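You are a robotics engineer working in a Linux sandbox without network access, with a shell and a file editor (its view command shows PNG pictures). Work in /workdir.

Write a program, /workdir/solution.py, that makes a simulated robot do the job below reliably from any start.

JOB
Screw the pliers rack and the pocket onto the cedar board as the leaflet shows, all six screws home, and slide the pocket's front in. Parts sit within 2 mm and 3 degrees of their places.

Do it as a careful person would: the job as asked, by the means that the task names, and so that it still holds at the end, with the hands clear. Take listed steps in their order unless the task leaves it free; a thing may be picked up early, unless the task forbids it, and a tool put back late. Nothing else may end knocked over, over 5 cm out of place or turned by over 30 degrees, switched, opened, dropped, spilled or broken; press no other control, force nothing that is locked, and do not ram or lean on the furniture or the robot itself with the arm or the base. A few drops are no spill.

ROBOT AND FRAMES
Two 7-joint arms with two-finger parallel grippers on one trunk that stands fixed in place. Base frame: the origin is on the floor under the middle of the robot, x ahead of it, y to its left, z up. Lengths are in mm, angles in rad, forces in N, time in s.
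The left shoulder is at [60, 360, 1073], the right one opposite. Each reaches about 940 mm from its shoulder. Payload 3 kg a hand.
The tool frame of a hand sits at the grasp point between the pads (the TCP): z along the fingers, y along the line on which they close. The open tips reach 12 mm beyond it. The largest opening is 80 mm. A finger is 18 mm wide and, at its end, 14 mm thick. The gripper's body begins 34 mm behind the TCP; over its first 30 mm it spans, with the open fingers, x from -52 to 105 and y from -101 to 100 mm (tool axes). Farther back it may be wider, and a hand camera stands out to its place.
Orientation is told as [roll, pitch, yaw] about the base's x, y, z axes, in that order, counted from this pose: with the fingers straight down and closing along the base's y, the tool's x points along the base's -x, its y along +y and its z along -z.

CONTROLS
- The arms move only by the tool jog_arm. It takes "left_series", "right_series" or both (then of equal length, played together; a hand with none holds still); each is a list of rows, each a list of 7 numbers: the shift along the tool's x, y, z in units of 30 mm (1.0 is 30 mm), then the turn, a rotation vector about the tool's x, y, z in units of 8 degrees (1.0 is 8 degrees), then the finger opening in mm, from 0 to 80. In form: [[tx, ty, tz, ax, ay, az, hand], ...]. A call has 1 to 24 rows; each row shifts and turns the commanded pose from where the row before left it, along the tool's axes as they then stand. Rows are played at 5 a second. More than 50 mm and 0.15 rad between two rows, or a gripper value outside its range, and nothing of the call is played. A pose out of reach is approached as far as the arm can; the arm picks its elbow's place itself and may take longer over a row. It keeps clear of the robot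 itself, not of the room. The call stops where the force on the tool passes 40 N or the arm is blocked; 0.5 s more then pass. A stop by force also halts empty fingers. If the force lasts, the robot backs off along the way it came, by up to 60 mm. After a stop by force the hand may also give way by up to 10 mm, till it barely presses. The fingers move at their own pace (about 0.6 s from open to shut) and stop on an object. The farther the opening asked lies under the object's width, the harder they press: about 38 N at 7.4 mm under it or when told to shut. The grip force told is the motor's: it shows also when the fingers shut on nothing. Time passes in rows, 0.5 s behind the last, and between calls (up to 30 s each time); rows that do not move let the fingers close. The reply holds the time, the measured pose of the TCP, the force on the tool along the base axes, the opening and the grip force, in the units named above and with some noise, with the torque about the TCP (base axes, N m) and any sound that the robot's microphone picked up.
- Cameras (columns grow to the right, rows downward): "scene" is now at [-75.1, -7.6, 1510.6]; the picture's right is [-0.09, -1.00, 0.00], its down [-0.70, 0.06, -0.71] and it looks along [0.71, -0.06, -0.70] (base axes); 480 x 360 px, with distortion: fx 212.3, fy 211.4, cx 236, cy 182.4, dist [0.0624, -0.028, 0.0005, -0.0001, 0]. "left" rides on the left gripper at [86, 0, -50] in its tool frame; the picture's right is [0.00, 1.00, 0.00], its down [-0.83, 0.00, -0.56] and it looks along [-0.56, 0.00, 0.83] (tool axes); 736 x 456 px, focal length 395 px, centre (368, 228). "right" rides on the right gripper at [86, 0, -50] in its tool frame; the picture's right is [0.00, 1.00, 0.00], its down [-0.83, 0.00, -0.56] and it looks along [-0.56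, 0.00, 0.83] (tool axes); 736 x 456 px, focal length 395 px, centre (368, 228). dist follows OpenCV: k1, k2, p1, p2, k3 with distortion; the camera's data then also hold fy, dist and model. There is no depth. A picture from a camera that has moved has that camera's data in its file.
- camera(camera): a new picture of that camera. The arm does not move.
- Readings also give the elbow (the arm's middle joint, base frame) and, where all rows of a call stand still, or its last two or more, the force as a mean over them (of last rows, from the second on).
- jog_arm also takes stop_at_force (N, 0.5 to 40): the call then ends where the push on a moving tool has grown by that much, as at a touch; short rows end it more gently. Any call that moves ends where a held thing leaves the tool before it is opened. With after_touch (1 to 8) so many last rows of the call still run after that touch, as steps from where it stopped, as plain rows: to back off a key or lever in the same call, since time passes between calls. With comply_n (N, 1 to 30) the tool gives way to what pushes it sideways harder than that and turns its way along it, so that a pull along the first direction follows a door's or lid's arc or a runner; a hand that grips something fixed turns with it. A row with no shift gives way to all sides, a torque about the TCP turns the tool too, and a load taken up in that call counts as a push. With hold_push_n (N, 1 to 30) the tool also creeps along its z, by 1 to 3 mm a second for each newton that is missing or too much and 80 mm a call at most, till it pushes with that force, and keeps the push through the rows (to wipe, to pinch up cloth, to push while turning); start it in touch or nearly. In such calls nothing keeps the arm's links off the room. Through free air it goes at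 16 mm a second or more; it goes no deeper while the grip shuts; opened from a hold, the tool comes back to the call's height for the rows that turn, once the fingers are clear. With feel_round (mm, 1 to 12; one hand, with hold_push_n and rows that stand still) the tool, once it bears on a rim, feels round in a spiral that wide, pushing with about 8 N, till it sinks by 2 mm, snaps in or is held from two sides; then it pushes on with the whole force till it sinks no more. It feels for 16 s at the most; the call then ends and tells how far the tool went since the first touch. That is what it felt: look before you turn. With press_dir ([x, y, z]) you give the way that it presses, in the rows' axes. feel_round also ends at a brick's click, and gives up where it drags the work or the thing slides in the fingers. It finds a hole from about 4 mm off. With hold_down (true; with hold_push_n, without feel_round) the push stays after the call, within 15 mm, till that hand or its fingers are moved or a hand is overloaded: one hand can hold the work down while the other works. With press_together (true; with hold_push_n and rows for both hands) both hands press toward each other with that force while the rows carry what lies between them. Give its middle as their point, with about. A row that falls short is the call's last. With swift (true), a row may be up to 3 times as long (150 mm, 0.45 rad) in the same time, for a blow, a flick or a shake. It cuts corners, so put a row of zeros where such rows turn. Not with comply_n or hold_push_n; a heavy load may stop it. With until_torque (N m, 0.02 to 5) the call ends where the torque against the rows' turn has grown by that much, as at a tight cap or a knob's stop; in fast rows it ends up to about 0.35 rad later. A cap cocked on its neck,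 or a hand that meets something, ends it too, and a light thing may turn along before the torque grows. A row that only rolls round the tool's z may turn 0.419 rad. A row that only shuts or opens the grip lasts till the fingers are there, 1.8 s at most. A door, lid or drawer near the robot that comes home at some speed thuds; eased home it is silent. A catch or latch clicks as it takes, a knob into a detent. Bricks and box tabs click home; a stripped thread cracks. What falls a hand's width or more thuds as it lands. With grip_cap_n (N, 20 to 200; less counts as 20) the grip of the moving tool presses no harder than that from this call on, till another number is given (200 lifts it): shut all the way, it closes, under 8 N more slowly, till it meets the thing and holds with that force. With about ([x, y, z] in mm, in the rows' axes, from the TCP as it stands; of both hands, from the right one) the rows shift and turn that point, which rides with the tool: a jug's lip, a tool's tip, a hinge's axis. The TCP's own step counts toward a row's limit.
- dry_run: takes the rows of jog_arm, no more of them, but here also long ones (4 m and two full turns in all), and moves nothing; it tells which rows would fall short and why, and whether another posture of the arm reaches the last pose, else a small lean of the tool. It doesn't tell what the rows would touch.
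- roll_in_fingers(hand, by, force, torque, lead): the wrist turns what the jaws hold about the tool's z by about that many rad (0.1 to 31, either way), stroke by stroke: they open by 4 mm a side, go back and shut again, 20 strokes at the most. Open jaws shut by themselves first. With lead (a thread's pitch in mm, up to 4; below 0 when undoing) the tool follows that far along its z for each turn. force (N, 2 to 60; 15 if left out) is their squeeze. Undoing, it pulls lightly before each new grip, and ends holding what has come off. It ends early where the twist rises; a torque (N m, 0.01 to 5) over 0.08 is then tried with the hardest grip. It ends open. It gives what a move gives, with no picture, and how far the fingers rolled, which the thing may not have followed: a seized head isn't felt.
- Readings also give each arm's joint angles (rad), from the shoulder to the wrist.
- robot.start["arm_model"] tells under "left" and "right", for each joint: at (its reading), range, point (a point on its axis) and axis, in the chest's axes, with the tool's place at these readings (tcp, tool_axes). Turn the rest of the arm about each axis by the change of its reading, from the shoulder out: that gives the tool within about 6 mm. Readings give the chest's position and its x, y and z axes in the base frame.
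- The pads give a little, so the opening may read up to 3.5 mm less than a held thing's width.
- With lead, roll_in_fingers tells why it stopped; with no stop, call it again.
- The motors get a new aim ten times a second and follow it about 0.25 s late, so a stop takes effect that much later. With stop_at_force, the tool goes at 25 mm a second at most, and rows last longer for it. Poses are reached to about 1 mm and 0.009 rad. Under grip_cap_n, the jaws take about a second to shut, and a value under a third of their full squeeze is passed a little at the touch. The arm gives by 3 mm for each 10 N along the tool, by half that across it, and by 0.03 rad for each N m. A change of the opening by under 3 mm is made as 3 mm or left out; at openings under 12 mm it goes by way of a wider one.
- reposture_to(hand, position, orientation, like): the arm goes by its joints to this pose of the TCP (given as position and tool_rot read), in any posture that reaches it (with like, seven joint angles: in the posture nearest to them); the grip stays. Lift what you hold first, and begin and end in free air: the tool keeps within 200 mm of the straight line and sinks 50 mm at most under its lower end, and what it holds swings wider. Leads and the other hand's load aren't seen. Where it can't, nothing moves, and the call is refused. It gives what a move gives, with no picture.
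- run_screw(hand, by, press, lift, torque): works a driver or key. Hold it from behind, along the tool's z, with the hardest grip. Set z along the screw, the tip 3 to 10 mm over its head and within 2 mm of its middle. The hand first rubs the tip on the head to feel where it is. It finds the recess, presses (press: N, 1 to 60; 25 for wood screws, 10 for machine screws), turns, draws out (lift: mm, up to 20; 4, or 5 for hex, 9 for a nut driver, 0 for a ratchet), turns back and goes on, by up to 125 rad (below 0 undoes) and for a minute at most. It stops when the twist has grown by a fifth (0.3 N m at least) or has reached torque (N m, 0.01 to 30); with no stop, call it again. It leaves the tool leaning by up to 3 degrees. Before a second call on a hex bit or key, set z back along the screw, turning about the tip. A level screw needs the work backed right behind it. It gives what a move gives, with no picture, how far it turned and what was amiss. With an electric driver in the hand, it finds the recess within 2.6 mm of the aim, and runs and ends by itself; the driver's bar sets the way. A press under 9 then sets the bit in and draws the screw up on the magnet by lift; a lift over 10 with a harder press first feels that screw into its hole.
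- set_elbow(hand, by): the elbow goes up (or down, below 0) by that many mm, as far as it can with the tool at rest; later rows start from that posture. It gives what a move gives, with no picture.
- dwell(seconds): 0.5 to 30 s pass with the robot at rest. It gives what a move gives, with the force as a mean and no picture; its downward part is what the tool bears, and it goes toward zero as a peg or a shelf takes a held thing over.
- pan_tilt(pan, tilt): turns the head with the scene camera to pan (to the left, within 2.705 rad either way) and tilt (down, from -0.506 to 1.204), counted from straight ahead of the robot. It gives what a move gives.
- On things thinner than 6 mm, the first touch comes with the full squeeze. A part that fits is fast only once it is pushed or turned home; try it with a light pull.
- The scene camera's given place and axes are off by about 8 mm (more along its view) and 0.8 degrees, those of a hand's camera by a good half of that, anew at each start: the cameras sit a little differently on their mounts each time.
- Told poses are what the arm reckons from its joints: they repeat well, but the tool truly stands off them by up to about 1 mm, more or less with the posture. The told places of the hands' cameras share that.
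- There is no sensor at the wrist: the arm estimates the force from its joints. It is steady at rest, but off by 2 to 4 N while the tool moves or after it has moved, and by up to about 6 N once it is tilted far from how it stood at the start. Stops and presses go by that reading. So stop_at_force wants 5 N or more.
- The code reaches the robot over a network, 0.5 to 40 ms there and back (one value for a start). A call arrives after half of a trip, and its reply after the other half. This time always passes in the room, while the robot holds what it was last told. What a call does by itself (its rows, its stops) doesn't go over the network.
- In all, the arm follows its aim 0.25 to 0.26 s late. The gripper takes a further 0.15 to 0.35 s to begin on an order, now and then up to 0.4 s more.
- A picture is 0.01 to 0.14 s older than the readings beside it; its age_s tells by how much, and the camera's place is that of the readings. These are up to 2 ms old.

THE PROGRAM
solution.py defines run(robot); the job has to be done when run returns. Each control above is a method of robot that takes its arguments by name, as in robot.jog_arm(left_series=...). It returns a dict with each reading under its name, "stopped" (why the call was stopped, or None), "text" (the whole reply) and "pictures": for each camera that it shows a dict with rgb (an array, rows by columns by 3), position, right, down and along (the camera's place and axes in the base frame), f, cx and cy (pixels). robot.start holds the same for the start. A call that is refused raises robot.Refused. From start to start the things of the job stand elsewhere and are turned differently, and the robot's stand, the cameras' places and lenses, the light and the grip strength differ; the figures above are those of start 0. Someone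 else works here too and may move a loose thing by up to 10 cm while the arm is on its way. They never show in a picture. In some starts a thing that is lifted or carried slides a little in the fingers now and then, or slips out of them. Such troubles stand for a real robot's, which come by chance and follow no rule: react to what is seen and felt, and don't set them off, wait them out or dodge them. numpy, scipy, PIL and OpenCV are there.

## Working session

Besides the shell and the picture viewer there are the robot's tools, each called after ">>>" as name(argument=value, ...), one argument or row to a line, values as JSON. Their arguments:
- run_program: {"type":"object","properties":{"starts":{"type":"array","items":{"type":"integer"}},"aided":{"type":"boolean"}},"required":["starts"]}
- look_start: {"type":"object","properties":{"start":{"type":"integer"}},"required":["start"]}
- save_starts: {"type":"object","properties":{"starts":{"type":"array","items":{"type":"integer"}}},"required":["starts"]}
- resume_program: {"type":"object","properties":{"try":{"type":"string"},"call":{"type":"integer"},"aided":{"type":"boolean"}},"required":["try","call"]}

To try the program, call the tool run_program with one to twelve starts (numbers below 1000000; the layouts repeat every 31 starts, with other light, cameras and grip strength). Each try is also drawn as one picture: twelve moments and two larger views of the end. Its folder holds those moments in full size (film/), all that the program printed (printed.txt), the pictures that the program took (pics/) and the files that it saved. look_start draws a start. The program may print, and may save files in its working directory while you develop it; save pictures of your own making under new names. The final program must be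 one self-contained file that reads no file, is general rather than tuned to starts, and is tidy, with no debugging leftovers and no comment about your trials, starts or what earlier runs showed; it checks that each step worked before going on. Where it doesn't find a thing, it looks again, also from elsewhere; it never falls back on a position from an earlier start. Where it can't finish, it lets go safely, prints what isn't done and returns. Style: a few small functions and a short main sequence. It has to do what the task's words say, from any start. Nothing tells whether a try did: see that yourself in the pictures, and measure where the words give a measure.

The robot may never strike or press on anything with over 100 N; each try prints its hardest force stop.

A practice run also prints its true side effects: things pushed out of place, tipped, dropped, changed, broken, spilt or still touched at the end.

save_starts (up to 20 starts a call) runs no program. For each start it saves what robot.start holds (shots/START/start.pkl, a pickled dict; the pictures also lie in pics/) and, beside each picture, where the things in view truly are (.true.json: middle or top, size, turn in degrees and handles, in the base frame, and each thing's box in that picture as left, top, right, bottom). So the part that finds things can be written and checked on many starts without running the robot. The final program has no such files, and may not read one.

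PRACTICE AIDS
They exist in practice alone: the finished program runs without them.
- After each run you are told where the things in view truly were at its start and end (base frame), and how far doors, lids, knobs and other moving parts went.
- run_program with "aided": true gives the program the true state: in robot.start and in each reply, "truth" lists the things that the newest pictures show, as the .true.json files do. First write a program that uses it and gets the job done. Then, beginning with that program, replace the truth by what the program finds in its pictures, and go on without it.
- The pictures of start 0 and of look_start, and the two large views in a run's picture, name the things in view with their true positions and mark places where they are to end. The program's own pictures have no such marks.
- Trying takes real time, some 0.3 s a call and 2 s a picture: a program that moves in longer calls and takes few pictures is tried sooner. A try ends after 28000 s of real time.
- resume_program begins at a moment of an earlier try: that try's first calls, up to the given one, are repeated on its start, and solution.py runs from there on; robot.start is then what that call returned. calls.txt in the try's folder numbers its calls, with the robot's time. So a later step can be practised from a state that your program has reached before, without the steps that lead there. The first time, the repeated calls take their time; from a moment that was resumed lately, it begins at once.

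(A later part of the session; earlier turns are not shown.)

```bash
cd /workdir; cat dev/p3.py; cat dev/p4.py
```

```text
# ---------------------------------------------------------------- finding the things

PARTS = [BAR, FRONT, SPACER, SPACER, BLOCK, BLOCK]
OUTLOOKS = [(500, 220, 1100, 0), (540, 340, 1060, 0.25), (560, 140, 1080, 0), (560, 380, 1060, 0), (420, 260, 1140, 0.15)]


class Bench:
    """The robot's two arms and what is known of the table and the things on it."""

    def __init__(self, robot):
        self.robot, self.table, self.outlooks = robot, Table(), itertools.cycle(OUTLOOKS)
        self.arms = self.left, self.right = Arm(robot, 'left'), Arm(robot, 'right')
        self.things = [Thing(shape) for shape in (BOARD, HOLDER, STAND, *PARTS)]
        self.board, self.holder, self.stand = self.things[:3]
        self.aim_errors = [np.zeros(3)]

    def all(self, kind):
        return [thing for thing in self.things if thing.kind is kind]

    def loose(self):
        return [thing for thing in self.things if thing.kind in PARTS and thing.carrier is None]

    def held(self, arm):
        return next((thing for thing in self.things if thing.carrier is arm), None)

    def use(self, arm):
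        """Gets the other arm out of this one's way."""
        (self.left if arm is self.right else self.right).retire()
        if arm.wound_up:
            arm.retire()
        return arm

    def lost(self):
        return [thing for thing in self.things if thing.local is NOWHERE]

    def part_at(self, *places):
        """The part that is mounted at one of these places of the board, if there is one."""
        return next((part for part in self.things for place in places
                     if part.carrier is self.board and apart(part.local, place)[0] < 14), None)


def move_both(bench, ways, pace=40.0, **options):
    """Takes both hands through their poses in step."""
    poses = [[arm.pose] for arm in bench.arms]
    for goals in zip(*ways):
        count = max(arm.steps(way[-1], goal, pace) for arm, way, goal in zip(bench.arms, poses, goals))
        for arm, way, goal in zip(bench.arms, poses, goals):
            way += arm.way(way[-1], goal, count)
    series = {f'{arm.side}_series': arm.rows(way[1:] + way[-1:]) for arm, way in zip(bench.arms, poses)}
    for first in range(0, len(poses[0]), 24):
        reply = bench.robot.jog_arm(**{name: rows[first:first + 24] for name, rows in series.items()}, **options)
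        for arm in bench.arms:
            arm.note(reply)
        require(not reply['stopped'], str(reply['stopped']).split(';')[0])


def find_lost(bench, views):
    """Gives the lost things the places where these views show them."""
    for kind in dict.fromkeys(thing.kind for thing in bench.lost()):
        lost = [thing for thing in bench.lost() if thing.kind is kind]
        found = [seen for view in views for shape in lost[0].forms for seen in sightings(view, shape, bench.table)]
        for _, seen in sorted(found, key=lambda sighting: -sighting[0]):
            in_reach = kind not in PARTS or norm(seen.middle - bench.left.shoulder) < 1040
            if lost and in_reach and all(seen.gap(other) > -6 for other in bench.things if other.carrier is None):
                lost[-1].shape = seen.shape
                lost.pop().put(seen.pose)
                log('found', kind.name, desc(seen.pose)[:4], round(_, 2), '' if seen.shape is kind else 'SIDEWAYS')


def look_at(bench, point, distance, yaw):
    """A view of that point by the left camera."""
    arm = bench.use(bench.left)
    arm.travel(arm.sight(point, distance, yaw), CARRY + 40)
    return arm.look(bench.things)


def search_near(bench, part):
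    """Looks for a dropped part by its edges alone, since it may lie on wood of its own colour."""
    x, y, _ = part.last_seen
    target = np.array([x, y, TABLE + 20])
    views = [look_at(bench, target, 250, bench.left.bearing(target) + turn) for turn in (-0.5, 0.5)]
    levels = {TABLE} | {round(thing.top) for thing in bench.things if thing.distance(target) < 70 and thing.top < TABLE + 55}
    yaws = np.arange(0, 2 * np.pi if part.kind is FRONT else np.pi, 0.32)
    places, found = grid(frame(x, y), 48, 16).reshape(-1, 3), []
    for guess in map(Thing, part.forms):
        fits = [fit(views[0], guess, 11, start=frame(*place + level * UP, yaw))
                for place, level, yaw in itertools.product(places, levels, yaws)]
        for pose, _ in sorted(fits, key=lambda found: -found[1] * share_shown(views[0], guess, found[0]))[:25]:
            for view in views * 2:
                pose = fit(view, guess, 2, fine=ANYHOW, start=pose)[0]
            merit = sum(fit(view, guess, 0, start=pose)[1] * share_shown(view, guess, pose) for view in views)
            log('near', desc(pose), round(_, 2), round(merit, 2))
            if merit > 1.15 and all(twin.distance(pose[:3, 3]) > 0 for twin in bench.all(part.kind)):
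                found.append((merit, guess.shape, pose))
    if found:
        _, part.shape, pose = max(found, key=lambda sighting: sighting[0])
        part.put(pose)


def survey(bench):
    """Checks the places of the known things and finds the others, from one outlook after another."""
    unchecked = [thing for thing in bench.things if thing.carrier is None and thing not in bench.lost()]
    for x, y, z, tilt in itertools.islice(bench.outlooks, len(OUTLOOKS)):
        move_both(bench, [[hand_at((x, y * arm.sign, z), 0, tilt)] for arm in bench.arms])
        views = [arm.look(bench.things) for arm in bench.arms]
        for view in views:
            bench.table.extend(view)
        for thing in list(unchecked):
            facing = [view for view in views if share_shown(view, thing, thing.pose) > 0.65]
            if facing:
                unchecked.remove(thing)
                if not any(confirm(view, thing, 10) for view in sorted(facing, key=lambda v: apart(v.tool, thing.pose))):
                    thing.lose()
        find_lost(bench, views)
        if not bench.lost():
            return
    for part in bench.lost():
        if part.kind in PARTS and part.last_seen is not None:
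            search_near(bench, part)
    require(not bench.lost(), 'not found: ' + ', '.join(thing.shape.name for thing in bench.lost()))


def pilots_seen(view, board):
    """The board's pilot holes that the view shows, with their pixels, allowing for a camera that sits far off its place."""
    starts = [frame(*shift * view.camera[:3, 2]) @ board.pose for shift in range(-24, 25, 8)]
    pose, match = max((fit(view, board, 14, fine=ANYHOW, start=start) for start in starts), key=lambda found: found[1])
    dots = [(view, hole, pilot_pixel(view, board, pose, hole)) for hole in PILOTS if match > 0.5]
    return [dot for dot in dots if dot[2] is not None]


def calibrate(bench, arm):
    """Works out how the hand's camera sits on its mount, from several looks at the pilot holes."""
    board, arm.mount = bench.board, nominal_mount()
    start = raised(board.pose, TABLE - board.pose[2, 3])
    target = apply(start, [-55 if bench.use(arm) is bench.left else 50, 10, 16])
    ahead, dots = (arm.bearing(target) + yaw_of(start) + QUARTER) / 2, []
    for turn, distance, tilt in [(0, 340, -0.3), (0.8, 270, 0), (0, 270, 0.25), (-0.8, 270, 0), (0, 210, -0.2)]:
        arm.travel(arm.sight(target, distance, ahead + turn, tilt), 0)
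        dots += pilots_seen(arm.look(bench.things), board)
    require(len(dots) >= 10, 'the pilot holes of the board are not seen')

    def misses(numbers):
        arm.mount = nominal_mount() @ frame(*numbers[:3], *numbers[3:6] / 200)
        board.put(start @ frame(*numbers[6:9], numbers[9] / 200))
        seen = [(view.on_plane(pixel, board.pose[2, 3] + hole[2]) - apply(board.pose, hole))[:2]
                for view, hole, pixel in dots]
        return np.concatenate([np.arcsinh(4 * np.ravel(seen)) / 4, 0.02 * numbers[:6], 0.2 * numbers[8:9]])

    result = least_squares(misses, np.zeros(10))
    log('calib', arm.side, len(dots), result.x.round(2).tolist(), np.percentile(np.abs(result.fun[:-7]), [50, 90, 100]).round(2))
    require(np.percentile(np.abs(misses(result.x)), 80) < 0.4, f'the looks of the {arm.side} camera do not agree')
    board.put(raised(board.pose, TABLE - board.pose[2, 3]))
    arm.calibrated = True


def sights_of(arm, part):
    """Poses from which the camera sees a spacer's top or both sides of a block; none if they are out of reach."""
    along = wrap(2 * (yaw_of(part.pose) - arm.bearing(part.middle))) / 2 + arm.bearing(part.middle)
    try:
        return [arm.sight(part.middle, 190, along + turn, tilt)
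                for turn, tilt in ([(-0.7, 0.15), (0.7, 0.15)] if part.kind is BLOCK else [(0, -0.2)])]
    except Setback:
        return []


def inspect(bench, part):
    """Looks at a spacer or block to tell which way round it lies; False if its countersink is not on top."""
    arm, holes, grooves = bench.use(bench.left), [], []
    for sight in sights_of(arm, part):
        arm.travel(sight, TABLE + 90)
        view = arm.look(bench.things)
        expect(view, part, 12)
        ways_round = [part.pose, part.pose @ frame(yaw=np.pi)]
        holes.append([hole_radius(view, pose @ frame(20 * (part.kind is SPACER), 0, 20)) for pose in ways_round])
        grooves.append([groove_shade(view, part, pose) for pose in ways_round])
    log('marks', part.shape.name, np.round(holes, 1).tolist(), np.round(grooves, 2).tolist())
    if len(part.forms) > 1 and (part.shape is not part.kind or np.max(holes) < 3.2):
        return False
    marks = np.max(grooves if part.kind is BLOCK else holes, axis=0)
    part.put(ways_round[marks.argmax()])
    part.known = marks.max() > 1.3 * marks.min() + 0.06
    return True


# ---------------------------------------------------------------- handling the parts

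def grips(shape, tilt):
    """Ways to hold a part: the tool's pose in the part's frame, and the width between the pads."""
    near = frame(-20 if tilt else 0, 0, 4 * tilt) @ hand_at((0, 0, 0), 0, tilt)
    if shape is FRONT:
        return [(frame(28, 0, 19.5, yaw) @ near, 10) for yaw in (QUARTER, -QUARTER)] + \
               [(hand_at((28, 0, 18), yaw, tilt), 65) for yaw in (0, np.pi)]
    return [(frame(0, 0, min(18, shape.size[2] + 1), yaw) @ near, shape.size[1]) for yaw in (0, np.pi)]


def finger_room(bench, part, hand, width):
    """The free room beside the part where the fingers of that hand pose go."""
    pads = apply(hand, [(x, side * width / 2, 6) for x in (-10, 0, 10) for side in (-1, 1)])
    higher = [thing for thing in bench.things if thing is not part and thing.top > hand[2, 3] - 13.5]
    return min(thing.distance(pads).min() for thing in higher)


def choose_grip(bench, part, goals=None):
    """The handiest upright grip for taking the part to one of the goals; with none, a leaning one will do."""
    arm, options = bench.left, []
    for tilt in [0] if goals else np.arange(0, 0.56, 0.05):
        for (grip, width), goal in itertools.product(grips(part.shape, tilt), goals or [part.pose]):
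            hands = [part.pose @ grip, goal @ grip]
            room = finger_room(bench, part, hands[0], width)
            if min(map(arm.slack, hands)) > 0 and room > 19:
                cost = 5 * tilt + sum(abs(arm.twist(hand)) for hand in hands) + (room < 24) + (width > 60)
                options.append((cost, grip, width, goal))
    return min(options, key=lambda option: option[0])[1:] if options else None


def check_hold(bench, arm, view):
    """Measures whether and how the part has slid in the fingers."""
    part = bench.held(arm)
    require(arm.holds(part), f'the {part.shape.name} has slipped out of the fingers')
    still = fit(view, part, 0, ('y',) if part.width > 10 else ('x',))[1]
    pose, match = fit(view, part, 6, ('x', 'z', 'pitch') if part.width > 10 else ('y', 'z', 'roll'), ANYHOW)
    log('hold', part.shape.name, desc(inv(part.pose) @ pose), round(still, 2), round(match, 2))
    require(max(still, match) > 0.4, f'the {part.shape.name} is not seen in the fingers')
    if match > still + 0.15:
        part.put(pose, arm)


def grasp(bench, arm, part, grip, width):
    """Comes down on a part from just above, grips it and measures how it lies in the fingers."""
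    hand = part.pose @ grip
    arm.settle(raised(hand, 25), [(20, 0, 0), (-20, 0, 0)], 0.8)
    arm.move(raised(hand, 6), pace=8)
    arm.move(hand, pace=2, stop_at_force=15)
    arm.set_grip(0)
    require(abs(arm.opening - width + 0.5) < 3, f'the fingers have not closed on the {part.shape.name}')
    pose, match = fit(arm.look(bench.things), part, 2.5)
    log('grasp', desc(inv(part.pose) @ pose), desc(inv(arm.pose @ inv(grip)) @ pose), round(match, 2))
    part.put(pose if match > 0.5 else arm.pose @ inv(grip), arm)
    part.width = width


def pick(bench, arm, part, grip, width):
    """Takes a part after a last look at it, and lifts it."""
    arm.grip = min(80.0, width + 2 * np.clip(finger_room(bench, part, part.pose @ grip, width) - 18, 3.5, 12))
    arm.travel(raised(part.pose @ grip, 45), CARRY)
    expect(arm.look(bench.things), part, 8)
    grasp(bench, arm, part, grip, width)
    arm.move(raised(arm.pose, 40), pace=10)
    require(arm.holds(part), f'the {part.shape.name} has slipped out of the fingers')


def let_go(bench, arm, carrier=None):
    """Opens the fingers a little and lifts the hand off its part."""
    part = bench.held(arm)
    part.put(part.pose, carrier)
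    arm.set_grip(min(80.0, part.width + 9))
    arm.move(raised(arm.pose, 50), pace=15)


def lower(bench, arm, goal):
    """Sets the held part down at goal with a light push; gives how far above it the part has stayed."""
    part = bench.held(arm)
    hand = goal @ inv(part.local)
    arm.move(raised(hand, 0.5), pace=2)
    arm.press(7)
    return arm.height - hand[2, 3]


def free_spot(bench, part, lane):
    """The nearest pose on the table where the held part lies clear of everything and is easy to take again."""
    arm, others = bench.left, [thing for thing in bench.things if thing.carrier is None] + list(lane)
    spots = [frame(x, y, TABLE, turn + yaw_of(part.pose) - yaw_of(arm.pose))
             for x in range(540, 860, 20) for y in range(-100, 700, 20)
             for turn in ((0, -0.8, -QUARTER) if part.shape is BAR else (0,))]
    for room in (36, 26, 20):
        for spot in sorted(spots, key=lambda spot: apart(spot, part.pose)[0]):
            parked = Thing(part.shape, spot)
            if (arm.slack(hand_at(parked.middle)) > 2 * room - 32 and arm.slack(spot @ inv(part.local)) > 8
                    and bench.table.margin(parked.points).min() > room - 12
                    and all(parked.gap(other) > room for other in others)):
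                return spot
    raise Setback(f'there is no free spot for the {part.shape.name}')


def put_down(bench, arm, lane=()):
    """Lays the held part on a free spot off the board's lane; the right hand lays the front back on the blocks."""
    part, carrier = bench.held(bench.use(arm)), None if arm is bench.left else bench.board
    spot = carrier.pose @ ON_BLOCKS if carrier else free_spot(bench, part, lane)
    log('put down', part.shape.name, desc(spot))
    arm.travel(raised(spot @ inv(part.local), 40), CARRY, 25)
    check_hold(bench, arm, arm.look(bench.things))
    arm.move(raised(spot @ inv(part.local), 6), pace=10)
    require(abs(lower(bench, arm, spot)) < 6, f'the {part.shape.name} has not come down flat')
    let_go(bench, arm)
    part.put(spot, carrier)


def in_the_way(thing, lane, room):
    gaps = [thing.gap(passing) for passing in lane]
    return gaps[-1] < room or min(gaps) < min(room, gaps[0] - 2)


def way_out(bench, part):
    """The shortest shift that takes a part to where the fingers get at it."""
    start = part.pose
    others = [thing for thing in bench.things if thing is not part and thing.top > start[2, 3] + 4]
    for length, angle in itertools.product((20, 35, 50, 70, 100), np.arange(16) * np.pi / 8):
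        shift = -length * np.array([np.cos(angle), np.sin(angle), 0])
        lane = [Thing(part.shape, frame(*share * shift) @ start) for share in np.linspace(0, 1, 8)]
        if bench.table.margin(lane[-1].points).min() > 10 and not any(in_the_way(thing, lane, 8) for thing in others):
            part.put(frame(*0.75 * shift) @ start)
            free = choose_grip(bench, part)
            part.put(start)
            if free:
                return frame(*shift)
    raise Setback(f'the {part.shape.name} cannot be reached')


def slide_clear(bench, part):
    """Draws a part that is hemmed in or too far off into the open, with the fingertips pressed on it."""
    arm, shift = bench.use(bench.left), way_out(bench, part)
    point = apply(part.pose, (0, 0, part.shape.face)) + 15 * UP
    touches = [hand_at(point, arm.bearing(point), tilt) for tilt in np.arange(0, 0.66, 0.05)]
    touch = next((touch for touch in touches if min(arm.slack(touch), arm.slack(shift @ touch)) > 3), touches[-1])
    log('slide', desc(part.pose), desc(shift), desc(touch))
    arm.grip = 0.0
    arm.travel(raised(touch, 20), CARRY)
    arm.move(touch, pace=5, stop_at_force=10)
    arm.press(7)
    arm.move(shift @ arm.pose, pace=6, hold_push_n=7, press_dir=(-arm.pose[2, :3]).tolist())
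    arm.move(raised(arm.pose, 40))
    arm.grip = 80.0
    part.put(shift @ part.pose)
    expect(look_at(bench, part.middle, 230, arm.bearing(part.middle)), part, 14)


def park(bench, part, lane=()):
    if not choose_grip(bench, part):
        slide_clear(bench, part)
    choice = choose_grip(bench, part)
    require(choice, f'the {part.shape.name} cannot be reached')
    pick(bench, bench.use(bench.left), part, *choice[:2])
    put_down(bench, bench.left, lane)


def tipping_pose(bench, part):
    """The lowest free pose at which the hand, leaning over, has the held part past its balance."""
    arm, others = bench.left, [thing for thing in bench.things if thing.carrier not in bench.arms]
    leaning = hand_at((0, 0, 0), 0, -np.arctan2(*part.shape.size[1:]) - 0.05)
    on_edge = 1 - apply(leaning @ part.local, corners(part.shape.bounds))[:, 2].min()
    around, options = np.vstack([thing.points for thing in others]), []
    for x, y, yaw in itertools.product(range(540, 820, 15), range(100, 700, 15), (-2.1, -1.5, -0.8, 0)):
        spot = frame(x, y, TABLE, yaw)
        ahead, aside, up = apply(inv(spot), around).T
        below_body = up[(abs(ahead - 35) < 65) & (abs(aside) < 110)].max(initial=0)
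        hand = raised(spot @ leaning, max(on_edge, below_body + 2 - apply(leaning, GRIPPER_EDGE)[2]))
        if (not np.any((abs(ahead) < 34) & (abs(aside) < part.width / 2 + 24)) and bench.board.distance(spot[:3, 3]) > 0
                and bench.table.margin(spot[:3, 3]) > 45 and min(arm.slack(hand), arm.slack(spot @ DOWN) - 50) > 5):
            options.append((hand[2, 3] + 0.01 * apart(spot, part.pose)[0], hand))
    require(options, f'there is no room to turn the {part.shape.name} over')
    return min(options, key=lambda option: option[0])[1]


def roll_over(bench, part):
    """Takes a tumbled part by its ends and tips it onto its next face, always the same way round."""
    arm, (length, _, height) = bench.use(bench.left), part.shape.size
    ends = [frame(0, 0, height + 1, yaw) @ hand_at((0, 0, 0), 0, 0.15) for yaw in (QUARTER, -QUARTER)]
    grip = min(ends, key=lambda grip: abs(arm.twist(part.pose @ grip) + 0.79))
    if arm.slack(part.pose @ grip) < 0 or finger_room(bench, part, part.pose @ grip, length) < 24:
        return park(bench, part)
    pick(bench, arm, part, grip, length)
    hand = tipping_pose(bench, part)
    log('tip over', desc(hand))
    arm.travel(raised(hand, 15), CARRY + 10, 25)
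    arm.probe(hand, pace=3, stop_at_force=12)
    let_go(bench, arm)
    part.put(frame(*part.middle[:2], TABLE, yaw_of(hand) + QUARTER))
    expect(look_at(bench, part.middle, 230, arm.bearing(part.middle)), part, 24)


def get_to_know(bench, part):
    """Finds out how a spacer or block lies, and sets it upright if it has tumbled."""
    for _ in range(8):
        if part.known:
            return
        if sights_of(bench.left, part) and not inspect(bench, part):
            roll_over(bench, part)
        elif not part.known:
            park(bench, part)
    require(part.known, f'the {part.shape.name} does not come to lie upright')


def offset(part, place):
    """How far the part's corners lie from that pose: sideways, and up or down."""
    points = corners(part.shape.bounds)
    gaps = apply(part.pose, points) - apply(place, points)
    return norm(gaps[:, :2], axis=1).max(), np.abs(gaps[:, 2]).max()


def fetch(bench, shape, goal):
    """Takes the handiest loose part of that shape. Gives it, its grip, and the turn by which it may differ from goal."""
    parts = [part for part in bench.loose() if part.kind is shape]
    require(parts, f'no {shape.name} is left on the table')
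    for part in parts:
        get_to_know(bench, part)
    goals = [goal, goal @ frame(yaw=np.pi)] if shape is BAR else [goal]
    part = min(parts, key=lambda part: round(abs(wrap(yaw_of(part.pose) - yaw_of(goal))) / np.pi) * 1000
               + norm(part.middle - goal[:3, 3]))
    if not choose_grip(bench, part, goals):
        park(bench, part)
    choice = choose_grip(bench, part, goals)
    require(choice, f'the {shape.name} cannot be taken to its place')
    pick(bench, bench.use(bench.left), part, *choice[:2])
    return part, choice[0], inv(goal) @ choice[2]


def seat(bench, part, place):
    """Sets the held part on its place and lets go; gives how far it is then seen to lie from it."""
    arm, board = bench.left, bench.board
    goal = board.pose @ place
    arm.settle(raised(goal @ inv(part.local), 6), apply(part.local, corners(part.shape.bounds)[::2]), 0.35)
    proud = lower(bench, arm, goal)
    log('proud', round(proud, 2), offset(part, goal))
    if proud > 1.8 and part.shape in (SPACER, BLOCK):
        arm.press(10, feel_round=2.5)
        log('felt', offset(part, goal))
    let_go(bench, arm)
    view = arm.look(bench.things)
    expect(view, board)
    pose, match = fit(view, part, 6, fine=ANYHOW, start=board.pose @ place)
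    require(match > 0.45, f'the {part.shape.name} is not seen on the board')
    part.put(pose)
    log('mounted', part.shape.name, desc(inv(board.pose @ place) @ pose), np.round([*offset(part, board.pose @ place), match], 2))
    return offset(part, board.pose @ place)


def mount(bench, shape, place):
    """Sets a part on its place, which is told in the board's frame, and corrects it till it sits there."""
    arm, board = bench.left, bench.board
    part, grip, turn = fetch(bench, shape, board.pose @ place)
    arm.travel(frame(-10, 30, 40) @ board.pose @ place @ turn @ inv(part.local), CARRY, 25)
    view = arm.look(bench.things)
    check_hold(bench, arm, view)
    expect(view, board)
    if arm.slack(board.pose @ place @ turn @ inv(part.local)) < -4:
        put_down(bench, arm)
        raise Setback(f'the {shape.name} has turned in the fingers')
    for allowed in np.array([0.9, 1.1, 1.3, 1.5]) + {BAR: 0.6, FRONT: 3}.get(shape, 0):
        aside, above = seat(bench, part, place @ turn)
        if aside < allowed and above < 1.7:
            part.put(board.pose @ place, board)
            return
        grasp(bench, arm, part, grip, part.width)
        arm.move(raised(arm.pose, 8), pace=4)
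    raise Setback(f'the {shape.name} does not sit in its place')


# ---------------------------------------------------------------- bringing the board within reach

DRIVER_TILT, TIP_CARRY = 0.3, TABLE + 103


def board_slack(bench, pose):
    """How well both hands reach all their work on a board at that pose."""
    block = hand_at(apply(pose, (146, 0, 34)), yaw_of(pose) + QUARTER)
    screw = apply(pose, (-145, 20, TIP_CARRY + DRIVER_GRIP - TABLE))
    entry = hand_at(apply(pose, (106, 100, 45)), yaw_of(pose) + np.pi)
    right = bench.right
    return min(bench.left.slack(block), right.slack(hand_at(screw, right.bearing(screw), DRIVER_TILT)), right.slack(entry))


def lane_of(start, goal, bend):
    """The board on its way to goal; bend makes it go more sideways first."""
    turn, shift = wrap(yaw_of(goal) - yaw_of(start)), goal[:2, 3] - start[:2, 3]
    return [Thing(BOARD, frame(*start[:2, 3] + shift * [t - bend * t * (1 - t), t + bend * t * (1 - t)], TABLE,
                               yaw_of(start) + t * turn)) for t in np.linspace(0, 1, 11)]


def plan_lane(bench):
    """The board's way to where both hands reach it, past the stand and the tool block."""
    start, fixed = bench.board.pose, [bench.stand, bench.holder]
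    goals = [frame(x, y, TABLE, np.radians(yaw)) for x in range(640, 720, 10) for y in range(-10, 90, 10)
             for yaw in range(-102, -77, 4)]
    rated = [(min(board_slack(bench, goal), 18) - 0.03 * apart(start, goal)[0] - 5 * apart(start, goal)[1], goal)
             for goal in goals if board_slack(bench, goal) > 2
             and bench.table.margin(apply(goal, corners(BOARD.bounds))).min() > 0]
    for (_, goal), bend in itertools.product(sorted(rated, key=lambda rating: -rating[0]), (0, 0.5, 1)):
        lane = lane_of(start, goal, bend)
        if not any(in_the_way(thing, lane, 16) for thing in fixed):
            return lane
    raise Setback('there is no room for the board within reach of both hands')


def drag(bench, lane):
    """Draws the board along the lane with a fingertip of each hand pressed on it."""
    for tilt in np.arange(0, 0.5, 0.05):
        touches = [hand_at((x, -54, 31), QUARTER, tilt) for x in (-150, 112)]
        if all(arm.slack(raised(lane[0].pose @ touch, 20)) > 4 for arm, touch in zip(bench.arms, touches)):
            break
    for arm in bench.arms:
        arm.grip = 0.0
    for height, pace in [(150, 40), (20, 25), (2, 5)]:
        move_both(bench, [[raised(lane[0].pose @ touch, height)] for touch in touches], pace)
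    move_both(bench, [[arm.pose] * 3 for arm in bench.arms], hold_push_n=10)
    pressed = [inv(lane[0].pose) @ arm.pose for arm in bench.arms]
    steps = lane[1:] if apart(lane[0].pose, lane[-1].pose)[0] > 60 else lane[-1:]
    move_both(bench, [[step.pose @ touch for step in steps] for touch in pressed], 22, hold_push_n=10)
    bench.board.put(lane[-1].pose)
    move_both(bench, [[raised(arm.pose, 120)] for arm in bench.arms])


def see_board(bench, lane):
    """Finds the board at the end of the lane, or wherever along it it has stayed."""
    board = bench.board
    view = look_at(bench, lane[-1].middle, 330, yaw_of(lane[-1].pose) + QUARTER)
    board.put(max((fit(view, board, 25, start=step.pose) for step in lane), key=lambda found: found[1])[0])
    expect(view, board)


def bring_board(bench):
    """Clears a lane and draws the board to where both hands reach all of it; the fingertips may slip on the way."""
    board = bench.board
    for _ in range(3):
        lane = plan_lane(bench)
        log('lane', desc(lane[0].pose), desc(lane[-1].pose), board_slack(bench, lane[-1].pose))
        for part in sorted(bench.loose(), key=lambda part: part.middle[0]):
            if in_the_way(part, lane, 26):
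                park(bench, part, lane)
        see_board(bench, lane[:1])
        require(apart(board.pose, lane[0].pose)[0] < 8, 'the board has been moved')
        drag(bench, lane)
        see_board(bench, lane)
        if board_slack(bench, board.pose) > 0.6 * board_slack(bench, lane[-1].pose):
            return
    require(board_slack(bench, board.pose) > 0, 'the board has not come within reach')
```

```bash
cd /workdir; cat dev/p1.py
```

```text
"""Builds the holder board of the leaflet: pliers rack, pocket and the pocket's front.

Poses are 4x4 matrices in the base frame (mm, rad). A part's frame lies in the middle of its
underside with x along its length; the board's x runs from the rack to the pocket.
"""
import itertools

import cv2
import numpy as np
from numpy.linalg import inv, norm
from scipy.optimize import least_squares
from scipy.spatial import ConvexHull
from scipy.spatial.transform import Rotation

TABLE = 740.0
CARRY = TABLE + 88
DRIVER_GRIP = 196.0
GRIPPER_EDGE = (-54.0, 0.0, -33.0)
QUARTER = np.pi / 2
UP = np.array([0.0, 0.0, 1.0])
DOWN = np.diag([-1.0, 1.0, -1.0, 1.0])


class Setback(Exception):
    """A step has not worked."""


def require(condition, complaint):
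    if not condition:
        raise Setback(complaint)


# ---------------------------------------------------------------- poses

def frame(x=0.0, y=0.0, z=0.0, yaw=0.0, pitch=0.0, roll=0.0):
    pose = np.eye(4)
    pose[:3, :3] = Rotation.from_euler('xyz', [roll, pitch, yaw]).as_matrix()
    pose[:3, 3] = x, y, z
    return pose


def hand_at(point, yaw=0.0, tilt=0.0):
    """Tool pose with the fingers down, turned by yaw and leaning forward by tilt."""
    return frame(*point, yaw, -tilt) @ DOWN


def apply(pose, points):
    return np.asarray(points, float) @ pose[:3, :3].T + pose[:3, 3]


def raised(pose, height):
    return frame(z=height) @ pose


def yaw_of(pose):
    return np.arctan2(-pose[0, 1], pose[1, 1])


def wrap(angle):
    return (angle + np.pi) % (2 * np.pi) - np.pi


def apart(a, b):
    """Distance and angle between two poses."""
    return norm(a[:3, 3] - b[:3, 3]), Rotation.from_matrix(a[:3, :3].T @ b[:3, :3]).magnitude()


# ---------------------------------------------------------------- shapes of the things

def box(length, width, top, x=0.0, y=0.0, bottom=0.0):
    return np.array([[x - length / 2, y - width / 2, bottom], [x + length / 2, y + width / 2, top]])


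def corners(solid):
    return np.array(list(itertools.product(*solid.T)))


def outline(solid):
    return [(a, b) for a, b in itertools.combinations(corners(solid), 2) if (a != b).sum() == 1]


def circle(x, z, radius):
    points = [(x + radius * np.cos(a), radius * np.sin(a), z) for a in np.linspace(0, 2 * np.pi, 17)]
    return list(zip(points, points[1:]))


class Shape:
    """A thing's edges as points with directions, the boxes it fills, and the tint of its upper face."""

    def __init__(self, name, solids, lines, tint=None, spacing=3.0, face=None):
        self.name, self.solids, self.tint = name, solids, tint
        self.bounds = np.array([np.min(solids, axis=(0, 1)), np.max(solids, axis=(0, 1))])
        self.size, self.pivot = self.bounds[1] - self.bounds[0], self.bounds.mean(0)
        self.face = self.bounds[1, 2] if face is None else face
        points, directions = [], []
        for a, b in np.array(lines, float):
            count = max(1, int(norm(b - a) / spacing))
            points += [a + (b - a) * (i + 0.5) / count for i in range(count)]
            directions += [(b - a) / norm(b - a)] * count
        self.points, self.directions = np.array(points), np.array(directions)


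def plain_shape(name, solid, tint, holes=()):
    return Shape(name, [solid], outline(solid) + [line for x in holes for line in circle(x, solid[1, 2], 4.2)], tint)


def board_shape():
    recesses = [box(33, 73, 19, x, bottom=16) for x in (-145, -5)]
    recesses += [box(27, 57, 19, x, bottom=16) for x in (66, 146)]
    solids = [box(360, 140, 16)]
    for low, high in recesses:
        x, width = (low[0] + high[0]) / 2, high[0] - low[0]
        solids += [box(width + 8, 4, 19, x, y) for y in (low[1] - 2, high[1] + 2)]
        solids += [box(4, 2 * high[1], 19, side) for side in (low[0] - 2, high[0] + 2)]
    solids += [box(360, 30, 19, y=y) for y in (-55, 55)] + [box(16, 140, 19, x) for x in (-172, 172)]
    lines = [line for solid in [box(360, 140, 19)] + recesses for line in outline(solid)]
    return Shape('board', solids, lines, REDWOOD, spacing=4.0)


def block_shape():
    """The groove runs along the side toward -y."""
    body, groove = box(56, 26, 20), box(56, 6.3, 15.8, y=-9.85, bottom=9.2)
    solids = [box(56, 26, 9.2), box(56, 26, 20, bottom=15.8), box(56, 19.7, 20, y=3.15)]
    notch = [(a, b) for a, b in outline(groove) if a[1] > -12 or a[2] == b[2]]
    return Shape('grooved block', solids, outline(body) + notch + circle(0, 20, 4.2), REDWOOD, 2.0)


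def front_shape():
    plate, lip = box(56, 65, 5, x=-5), box(10, 65, 20, x=28)
    return Shape('pocket front', [plate, lip], outline(plate) + outline(lip), PALE, face=5)


def driver_shape():
    """The electric driver from its tip up: the outline that the holding hand sees, the red bar toward -x."""
    lines = [((-16.5, y, 120), (-16.5, y, 214)) for y in (-20.65, 20.65)] + [((-19.05, -14, 112.85), (-19.05, 14, 112.85))]
    lines += [((-29.75, y, 106), (-20, y, 106)) for y in (-4, 4)] + [((-29.75, -2.5, 96.55), (-29.75, 2.5, 96.55))] * 7
    driver = Shape('driver', [box(37, 37, 220, bottom=114), box(14, 8, 106, x=-22, bottom=98)], lines, spacing=2.0)
    driver.pivot = np.array([0, 0, 210])
    return driver


# Tints against the table's colour, as logarithms: red over green, green over blue, and red alone.
REDWOOD, WALNUT, PALE, TAN = (0.53, 0.27, 0.75), (0.57, 0.04, 0.15), (0.23, -0.04, 0.85), (0.39, 0.15, 0.65)
STEEL, GREEN = (0.26, -0.09, 0.3), (0, 0, -0.1)

BOARD, BLOCK, FRONT, DRIVER = board_shape(), block_shape(), front_shape(), driver_shape()
SPACER = plain_shape('spacer', box(72, 32, 20), WALNUT, holes=[20])
BAR = plain_shape('pliers bar', box(186, 24, 14), PALE, holes=[-70, 70])
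STAND = plain_shape('screw stand', box(90, 60, 28), TAN)
HOLDER = plain_shape('tool block', box(190, 70, 70), TAN, holes=[-42, 42])
SIDEWAYS = {shape: plain_shape(shape.name, box(*shape.size[[0, 2, 1]]), shape.tint) for shape in (SPACER, BLOCK)}
PILOTS = np.array([[-145, 20, 16], [-5, 20, 16], [66, 0, 16], [146, 0, 16]], float)
NOWHERE = frame(-5000)


class Thing:
    """A thing of the job. It rides on its carrier (the board, a hand) if it has one."""

    def __init__(self, shape, pose=NOWHERE):
        self.kind, self.shape, self.last_seen, self.known = shape, shape, None, shape not in SIDEWAYS
        self.started, self.screwed = [], []
        self.put(pose)

    def put(self, pose, carrier=None):
        self.carrier, self.local = carrier, pose if carrier is None else inv(carrier.pose) @ pose

    def lose(self):
        """Forgets where it is and which way round it lies."""
        self.last_seen, self.known = self.middle, self.kind not in SIDEWAYS
        self.put(NOWHERE)

    @property
    def forms(self):
        """The shapes that it may show: a spacer or block that has been lost may have tumbled onto its side."""
        return [self.kind] if self.known or self.last_seen is None else [self.kind, SIDEWAYS[self.kind]]

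    @property
    def pose(self):
        return self.local if self.carrier is None else self.carrier.pose @ self.local

    @property
    def middle(self):
        return apply(self.pose, self.shape.bounds.mean(0))

    @property
    def points(self):
        return apply(self.pose, self.shape.points)

    @property
    def top(self):
        return self.points[:, 2].max()

    def distance(self, points):
        """How far these points lie outside its footprint (below 0 inside)."""
        low, high = self.shape.bounds[:, :2]
        local = apply(inv(self.pose), points)[..., :2]
        beyond = np.maximum(low - local, local - high)
        return norm(beyond.clip(0), axis=-1) + beyond.max(-1).clip(None, 0)

    def gap(self, other):
        return min(self.distance(other.points).min(), other.distance(self.points).min())


# ---------------------------------------------------------------- pictures

def nominal_mount():
    mount, lean = np.eye(4), np.arctan2(0.5613, 0.8277)
    mount[:3] = [[0, -np.cos(lean), -np.sin(lean), 86], [1, 0, 0, 0], [0, -np.sin(lean), np.cos(lean), -50]]
    return mount


def told_turn(picture):
    """The tool's orientation that goes with the camera axes told in a picture."""
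    axes = np.column_stack([picture[key] for key in ('right', 'down', 'along')])
    return Rotation.from_matrix(axes @ nominal_mount()[:3, :3].T).as_matrix()


def table_colour(picture):
    """The colour of the green table top in a picture that shows much of it."""
    rgb = cv2.blur(np.asarray(picture['rgb'], np.float32), (5, 5)) + 6
    redness = np.log(rgb[..., 0] / rgb[..., 1])
    return np.median(rgb[redness < np.percentile(redness, 10) + 0.06], axis=0)


class View:
    """A picture of a hand's camera. The fingers and the known things hide parts of it."""

    def __init__(self, picture, arm, things):
        self.arm, self.tool, self.things, self.focal = arm, arm.pose, things, picture['f']
        self.centre = np.array([picture['cx'], picture['cy']]) - 0.5
        self.image = cv2.GaussianBlur(np.asarray(picture['rgb'], np.float32), (0, 0), 0.7)
        self.fingers = [box(24, 34, 14, y=side * (arm.opening / 2 + 15), bottom=-40) for side in (-1, 1)]

    @property
    def camera(self):
        return self.tool @ self.arm.mount

    def project(self, points):
        local = apply(inv(self.camera), points)
        return self.centre + self.focal * local[..., :2] / np.maximum(local[..., 2:], 1.0)

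    def on_plane(self, pixels, height):
        """The points at that height which these pixels show."""
        flat = (np.asarray(pixels, float) - self.centre) / self.focal
        rays = np.concatenate([flat, np.ones_like(flat[..., :1])], -1) @ self.camera[:3, :3].T
        return self.camera[:3, 3] + rays * (height - self.camera[2, 3]) / np.minimum(rays[..., 2:], -0.05)

    def sample(self, pixels):
        pixels = pixels.astype(np.float32)
        return cv2.remap(self.image, pixels[..., 0], pixels[..., 1], cv2.INTER_LINEAR, borderMode=cv2.BORDER_REPLICATE)

    def likeness(self, points, tint):
        """How well the colours at a grid of points agree with a tint (0 to 1)."""
        rgb = self.sample(self.project(points))
        logs = np.log((rgb + 6) / self.arm.table_colour)
        misfit = np.dstack([-np.diff(logs), logs[..., 0]]) - tint
        overexposed = (rgb[..., [0, 1, 0]] > 240) & (misfit < 0)
        return np.exp(-((misfit / np.where(overexposed, 3, 1) / [0.14, 0.18, 0.6]) ** 2).sum(-1))

    def pieces(self, thing):
        """The thing and what is mounted on it: their poses in its frame and their shapes."""
        return [(np.eye(4), thing.shape)] + [(part.local, part.shape) for part in self.things if part.carrier is thing]

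    def shows(self, points, thing=None, place=None):
        """Which points lie in the picture with nothing in front of them, with that thing taken to be at place."""
        pixels = self.project(points)
        seen = np.all((pixels > 4) & (pixels < np.array(self.image.shape[1::-1]) - 5), axis=-1)
        others = [(other.pose, other.shape.solids) for other in self.things
                  if thing is None or thing not in (other, other.carrier)]
        own = [(place @ local, shape.solids) for local, shape in self.pieces(thing)] if thing else []
        for pose, solids in [(self.tool, self.fingers), *others, *own]:
            eye = apply(inv(pose), self.camera[:3, 3])
            rays = apply(inv(pose), points) - eye + 1e-9
            for low, high in solids:
                a, b = (low + 0.2 - eye) / rays, (high - 0.2 - eye) / rays
                seen &= np.minimum(a, b).max(-1).clip(0) > np.minimum(np.maximum(a, b).min(-1), 1)
        return seen


def grid(pose, half, step):
    """Points of the plane z = 0 of pose, in rows along its x."""
    x, y = np.meshgrid(*[step * np.arange(-(h // step), h // step + 1) for h in np.broadcast_to(half, 2)], indexing='ij')
    return apply(pose, np.dstack([x, y, 0 * x]))


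def edge_profiles(view, thing, pose, free, reach):
    """For each visible edge point: the contrast along its normal, and how a change of pose shifts it."""
    shape, pieces = thing.shape, view.pieces(thing)
    points = np.vstack([apply(local, piece.points) for local, piece in pieces])
    directions = np.vstack([piece.directions @ local[:3, :3].T for local, piece in pieces])
    seen = view.shows(apply(pose, points), thing, pose)
    require(seen.sum() >= 10, f'the {shape.name} is not in view')
    points = points[seen]
    pixels = view.project(apply(pose, points))
    along = view.project(apply(pose, points + 0.5 * directions[seen])) - pixels
    normals = along[:, ::-1] * [-1, 1] / (norm(along, axis=1, keepdims=True) + 1e-9)
    units = {name: 1.0 if name in 'xyz' else 2 / shape.size.max() for name in free}
    pivot = frame(*shape.pivot)

    def changed(change):
        return pose @ pivot @ frame(**{n: c * units[n] for n, c in zip(free, change)}) @ inv(pivot)

    shifts = np.stack([((view.project(apply(changed(0.1 * e), points)) - pixels) * normals).sum(1) / 0.1
                       for e in np.eye(len(free))], axis=1)
    span = int(2 * min(np.abs(shifts).sum(1).max() * reach, 150)) + 10
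    line = pixels[:, None] + normals[:, None] * (np.arange(-span, span + 1) / 2)[:, None]
    colour = sum(view.sample(line + side * normals[:, None, ::-1] * [-1, 1]) for side in (-1, 0, 1)) / 3
    slope = norm(colour[:, 2:] - colour[:, :-2], axis=2)
    return slope / (norm(colour[:, span], axis=1, keepdims=True) + 60), shifts, changed


def search_pose(view, thing, pose, free, reach):
    """The pose, within reach (mm), at which the most edges of the thing meet contrast."""
    contrast, shifts, changed = edge_profiles(view, thing, pose, free, reach)
    count = int(np.clip(reach * np.abs(shifts).max() / 1.5, 3, 12))
    width = max(1.0, reach * np.abs(shifts).max() / count)
    merit = cv2.dilate(contrast / (contrast + 0.04), np.ones((1, 2 * int(width / 1.5) + 1)))
    merit = cv2.GaussianBlur(merit, (0, 1), width)
    changes = np.array(list(itertools.product(np.linspace(-reach, reach, 2 * count + 1), repeat=len(free))), np.float32)
    some = np.arange(0, len(shifts), 1 + len(shifts) // 220)
    columns = (2 * changes @ shifts[some].T.astype(np.float32) + merit.shape[1] / 2).astype(np.int32)
    return changed(changes[merit[some, columns.clip(0, merit.shape[1] - 1)].sum(1).argmax()])


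def refine_pose(view, thing, pose, free, window):
    """One least-squares step onto the nearest edges; also gives the share of edge points that met one."""
    contrast, shifts, changed = edge_profiles(view, thing, pose, free, 0)
    offsets = (np.arange(contrast.shape[1]) - contrast.shape[1] // 2) / 2
    left, mid, right = contrast[:, :-2], contrast[:, 1:-1], contrast[:, 2:]
    peaks = (mid >= left) & (mid > right) & (np.abs(offsets[1:-1]) <= window)
    best = (mid * peaks / (1 + (offsets[1:-1] / window) ** 2)).argmax(1)
    left, mid, right, peaks = (a[np.arange(len(best)), best] for a in (left, mid, right, peaks))
    gaps = offsets[1:-1][best] + peaks * (right - left) / 4 / (2 * mid - left - right + 1e-9)
    trust, change = peaks * mid / (mid + 0.04), np.zeros(len(free))
    for _ in range(6):
        weights = trust / (1 + ((gaps - shifts @ change) / (window / 3)) ** 2)
        change = np.linalg.solve((shifts.T * weights) @ shifts + 0.3 * np.eye(len(free)), shifts.T @ (weights * gaps))
    return changed(change), np.mean(peaks & (mid > 0.018) & (np.abs(gaps - shifts @ change) < 1.0))


FLAT = ('x', 'y', 'yaw')
LEVEL = ('x', 'y', 'z', 'yaw')
ANYHOW = ('x', 'y', 'z', 'yaw', 'pitch', 'roll')


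def fit(view, thing, reach=4.0, free=FLAT, fine=None, start=None):
    """Lays the thing's edges onto the picture, from where it is and from the best place within reach.

    Gives the pose and the match (0 to 1)."""
    poses, fits = [thing.pose if start is None else start], []
    try:
        while reach > 1.0:
            poses[1:] = [search_pose(view, thing, poses[-1], free, reach)]
            reach /= 3.5
        for pose in poses[::-1]:
            for window in (3.0, 2.0, 1.5):
                pose, match = refine_pose(view, thing, pose, fine or free, window)
            fits.append((pose, match))
    except Setback:
        fits.append((poses[-1], 0.0))
    return max(fits, key=lambda found: found[1])


def face_of(shape, pose):
    """A grid of points on the upper face of a thing at that pose."""
    return grid(pose @ frame(z=shape.face), 0.4 * shape.size[:2], shape.size[1] / 8)


def share_shown(view, thing, pose):
    return view.shows(face_of(thing.shape, pose), thing, pose).mean()


def tint_match(view, thing, pose):
    """How well the visible upper face of the thing, at that pose, has its tint."""
    points = face_of(thing.shape, pose)
    seen = view.shows(points, thing, pose)
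    return view.likeness(points, thing.shape.tint)[seen].mean() if seen.any() else 0.0


def confirm(view, thing, reach=6.0):
    """Corrects the thing's pose by the view; False if the view does not show it there."""
    fits = []
    for shape in thing.forms:
        thing.shape = shape
        if shape is BOARD:
            starts = [raised(thing.pose, TABLE + error - thing.pose[2, 3]) for error in (0, -1.5, 1.5)]
            pose, match = max((fit(view, thing, reach, fine=LEVEL, start=start) for start in starts), key=lambda found: found[1])
        else:
            pose, match = fit(view, thing, reach)
            match = max(match, fit(view, thing, 0, LEVEL, start=pose)[1])
        fits.append((match, tint_match(view, thing, pose), pose, shape))
    match, tint, pose, thing.shape = max(fits, key=lambda found: found[0])
    log('confirm', thing.shape.name, desc(pose)[:4], np.round([*apart(pose, thing.pose), match, tint], 2), '' if thing.shape is thing.kind else 'SIDEWAYS')
    if match < (0.55 if thing.shape is BOARD else 0.45) or match + tint < 0.9:
        return False
    thing.put(pose, thing.carrier)
    return True


def expect(view, thing, reach=6.0):
    """As confirm, but a thing that is not there counts as lost."""
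    if not confirm(view, thing, reach):
        thing.lose()
        raise Setback(f'the {thing.shape.name} is not where it was seen')


def groove_shade(view, block, pose):
    """How dark a stripe the view shows along the side where a block at that pose has its groove."""
    points = apply(pose, [[(x, -13.5, z) for x in range(-22, 23, 2)] for z in np.arange(18.5, 3, -0.5)])
    if view.shows(points, block, pose).mean() < 0.9:
        return 0.0
    red = np.log(view.sample(view.project(points))[..., 0].mean(1) + 10)
    return max(min(red[:row].max(), red[row:].max()) - red[row] for row in range(4, 22))


def hole_radius(view, place):
    """The radius of the dark patch around that place: 4 mm at a countersink, less than 3 at a hole's far end."""
    red = view.sample(view.project(grid(place, 7, 0.25)))[..., 0]
    return 0.25 * np.sqrt(np.sum(red < 0.9 * np.median(red)) / np.pi)


def patches(view, shape, table):
    """Poses on the table at which a patch has the shape's tint and size, the best first."""
    step = max(2.5, shape.size[1] / 12)
    points = grid(frame(760, view.tool[1, 3], TABLE + shape.face), (260, 480), step)
    likeness = view.likeness(points, shape.tint) * view.shows(points) * (table.margin(points) > -20)
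    spread = grid(np.eye(4), norm(shape.size[:2]) / 2 + 5 * step, step)
    yaws, scores = np.linspace(-np.pi, 0, 36, endpoint=False), []
    for yaw in yaws:
        distance = Thing(shape, frame(yaw=yaw)).distance(spread) / step
        inside, around = (0.5 - distance).clip(0, 1), (distance > 1) & (distance < 4)
        scores.append(cv2.filter2D(likeness, -1, inside / inside.sum() - around / around.sum(),
                                   borderType=cv2.BORDER_CONSTANT))
    score, turn = np.max(scores, axis=0), np.argmax(scores, axis=0)
    peaks = np.argwhere((score > 0.25) & (score == cv2.dilate(score, np.ones((11, 11)))))
    return [(score[i, j], frame(*points[i, j, :2], TABLE, yaws[turn[i, j]]))
            for i, j in sorted(peaks, key=lambda peak: -score[tuple(peak)])[:4]]


def sightings(view, shape, table):
    """The things of that shape which the view shows on the table, each with its merit."""
    found, thing = [], Thing(shape)
    for score, pose in patches(view, shape, table):
        turns = range(4) if shape is FRONT else (0, 2)
        pose, match = max((fit(view, thing, 10, start=pose @ frame(yaw=QUARTER * k)) for k in turns), key=lambda f: f[1])
        if match > 0.45 and score + match > (1.25 if shape is BOARD else 1.05) and tint_match(view, thing, pose) > 0.3:
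            found.append((score + match, Thing(shape, pose)))
    return found


class Table:
    """The part of the table top that has been seen."""

    def __init__(self):
        self.seen, self.edges = np.empty((0, 2)), None

    def extend(self, view):
        points = grid(frame(750, 0, TABLE), (350, 800), 8)
        green = (view.likeness(points, GREEN) > 0.35) & view.shows(points)
        green = cv2.morphologyEx(green.astype(np.uint8), cv2.MORPH_OPEN, np.ones((4, 4)))
        _, labels, stats, _ = cv2.connectedComponentsWithStats(green)
        require(len(stats) > 1, 'the table is not in view')
        hull = ConvexHull(np.vstack([self.seen, points[labels == 1 + stats[1:, cv2.CC_STAT_AREA].argmax(), :2]]))
        self.seen, self.edges = hull.points[hull.vertices], hull.equations

    def margin(self, points):
        """How far these points lie inside its edges."""
        return -(np.asarray(points)[..., :2] @ self.edges[:, :2].T + self.edges[:, 2]).max(-1)


def pilot_pixel(view, board, pose, hole):
    """Where the picture shows that pilot hole, a dark dot, of a board near that pose; None if it does not."""
    points = grid(pose @ frame(*hole), 7, 0.2)
    if not view.shows(points[::70, ::70] + 4 * UP, board, pose).all():
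        return None
    red = view.sample(view.project(points))[..., 0]
    smooth = cv2.GaussianBlur(np.log(red + 10), (0, 0), 5)
    xx, yy, xy = (cv2.Sobel(smooth, -1, *order)[14:-14, 14:-14] for order in ((2, 0), (0, 2), (1, 1)))
    hollow = (xx + yy) / 2 - np.hypot((xx - yy) / 2, xy)
    if hollow.max() < 0.006:
        return None
    i, j = np.unravel_index(hollow.argmax(), hollow.shape)
    patch, places = red[i:i + 29, j:j + 29], points[i:i + 29, j:j + 29]
    weights = (0.85 * np.median(patch) - patch).clip(1e-6) * (norm(places - places[14, 14], axis=-1) < 2.8)
    return view.project(np.average(places.reshape(-1, 3), axis=0, weights=weights.ravel()))
```

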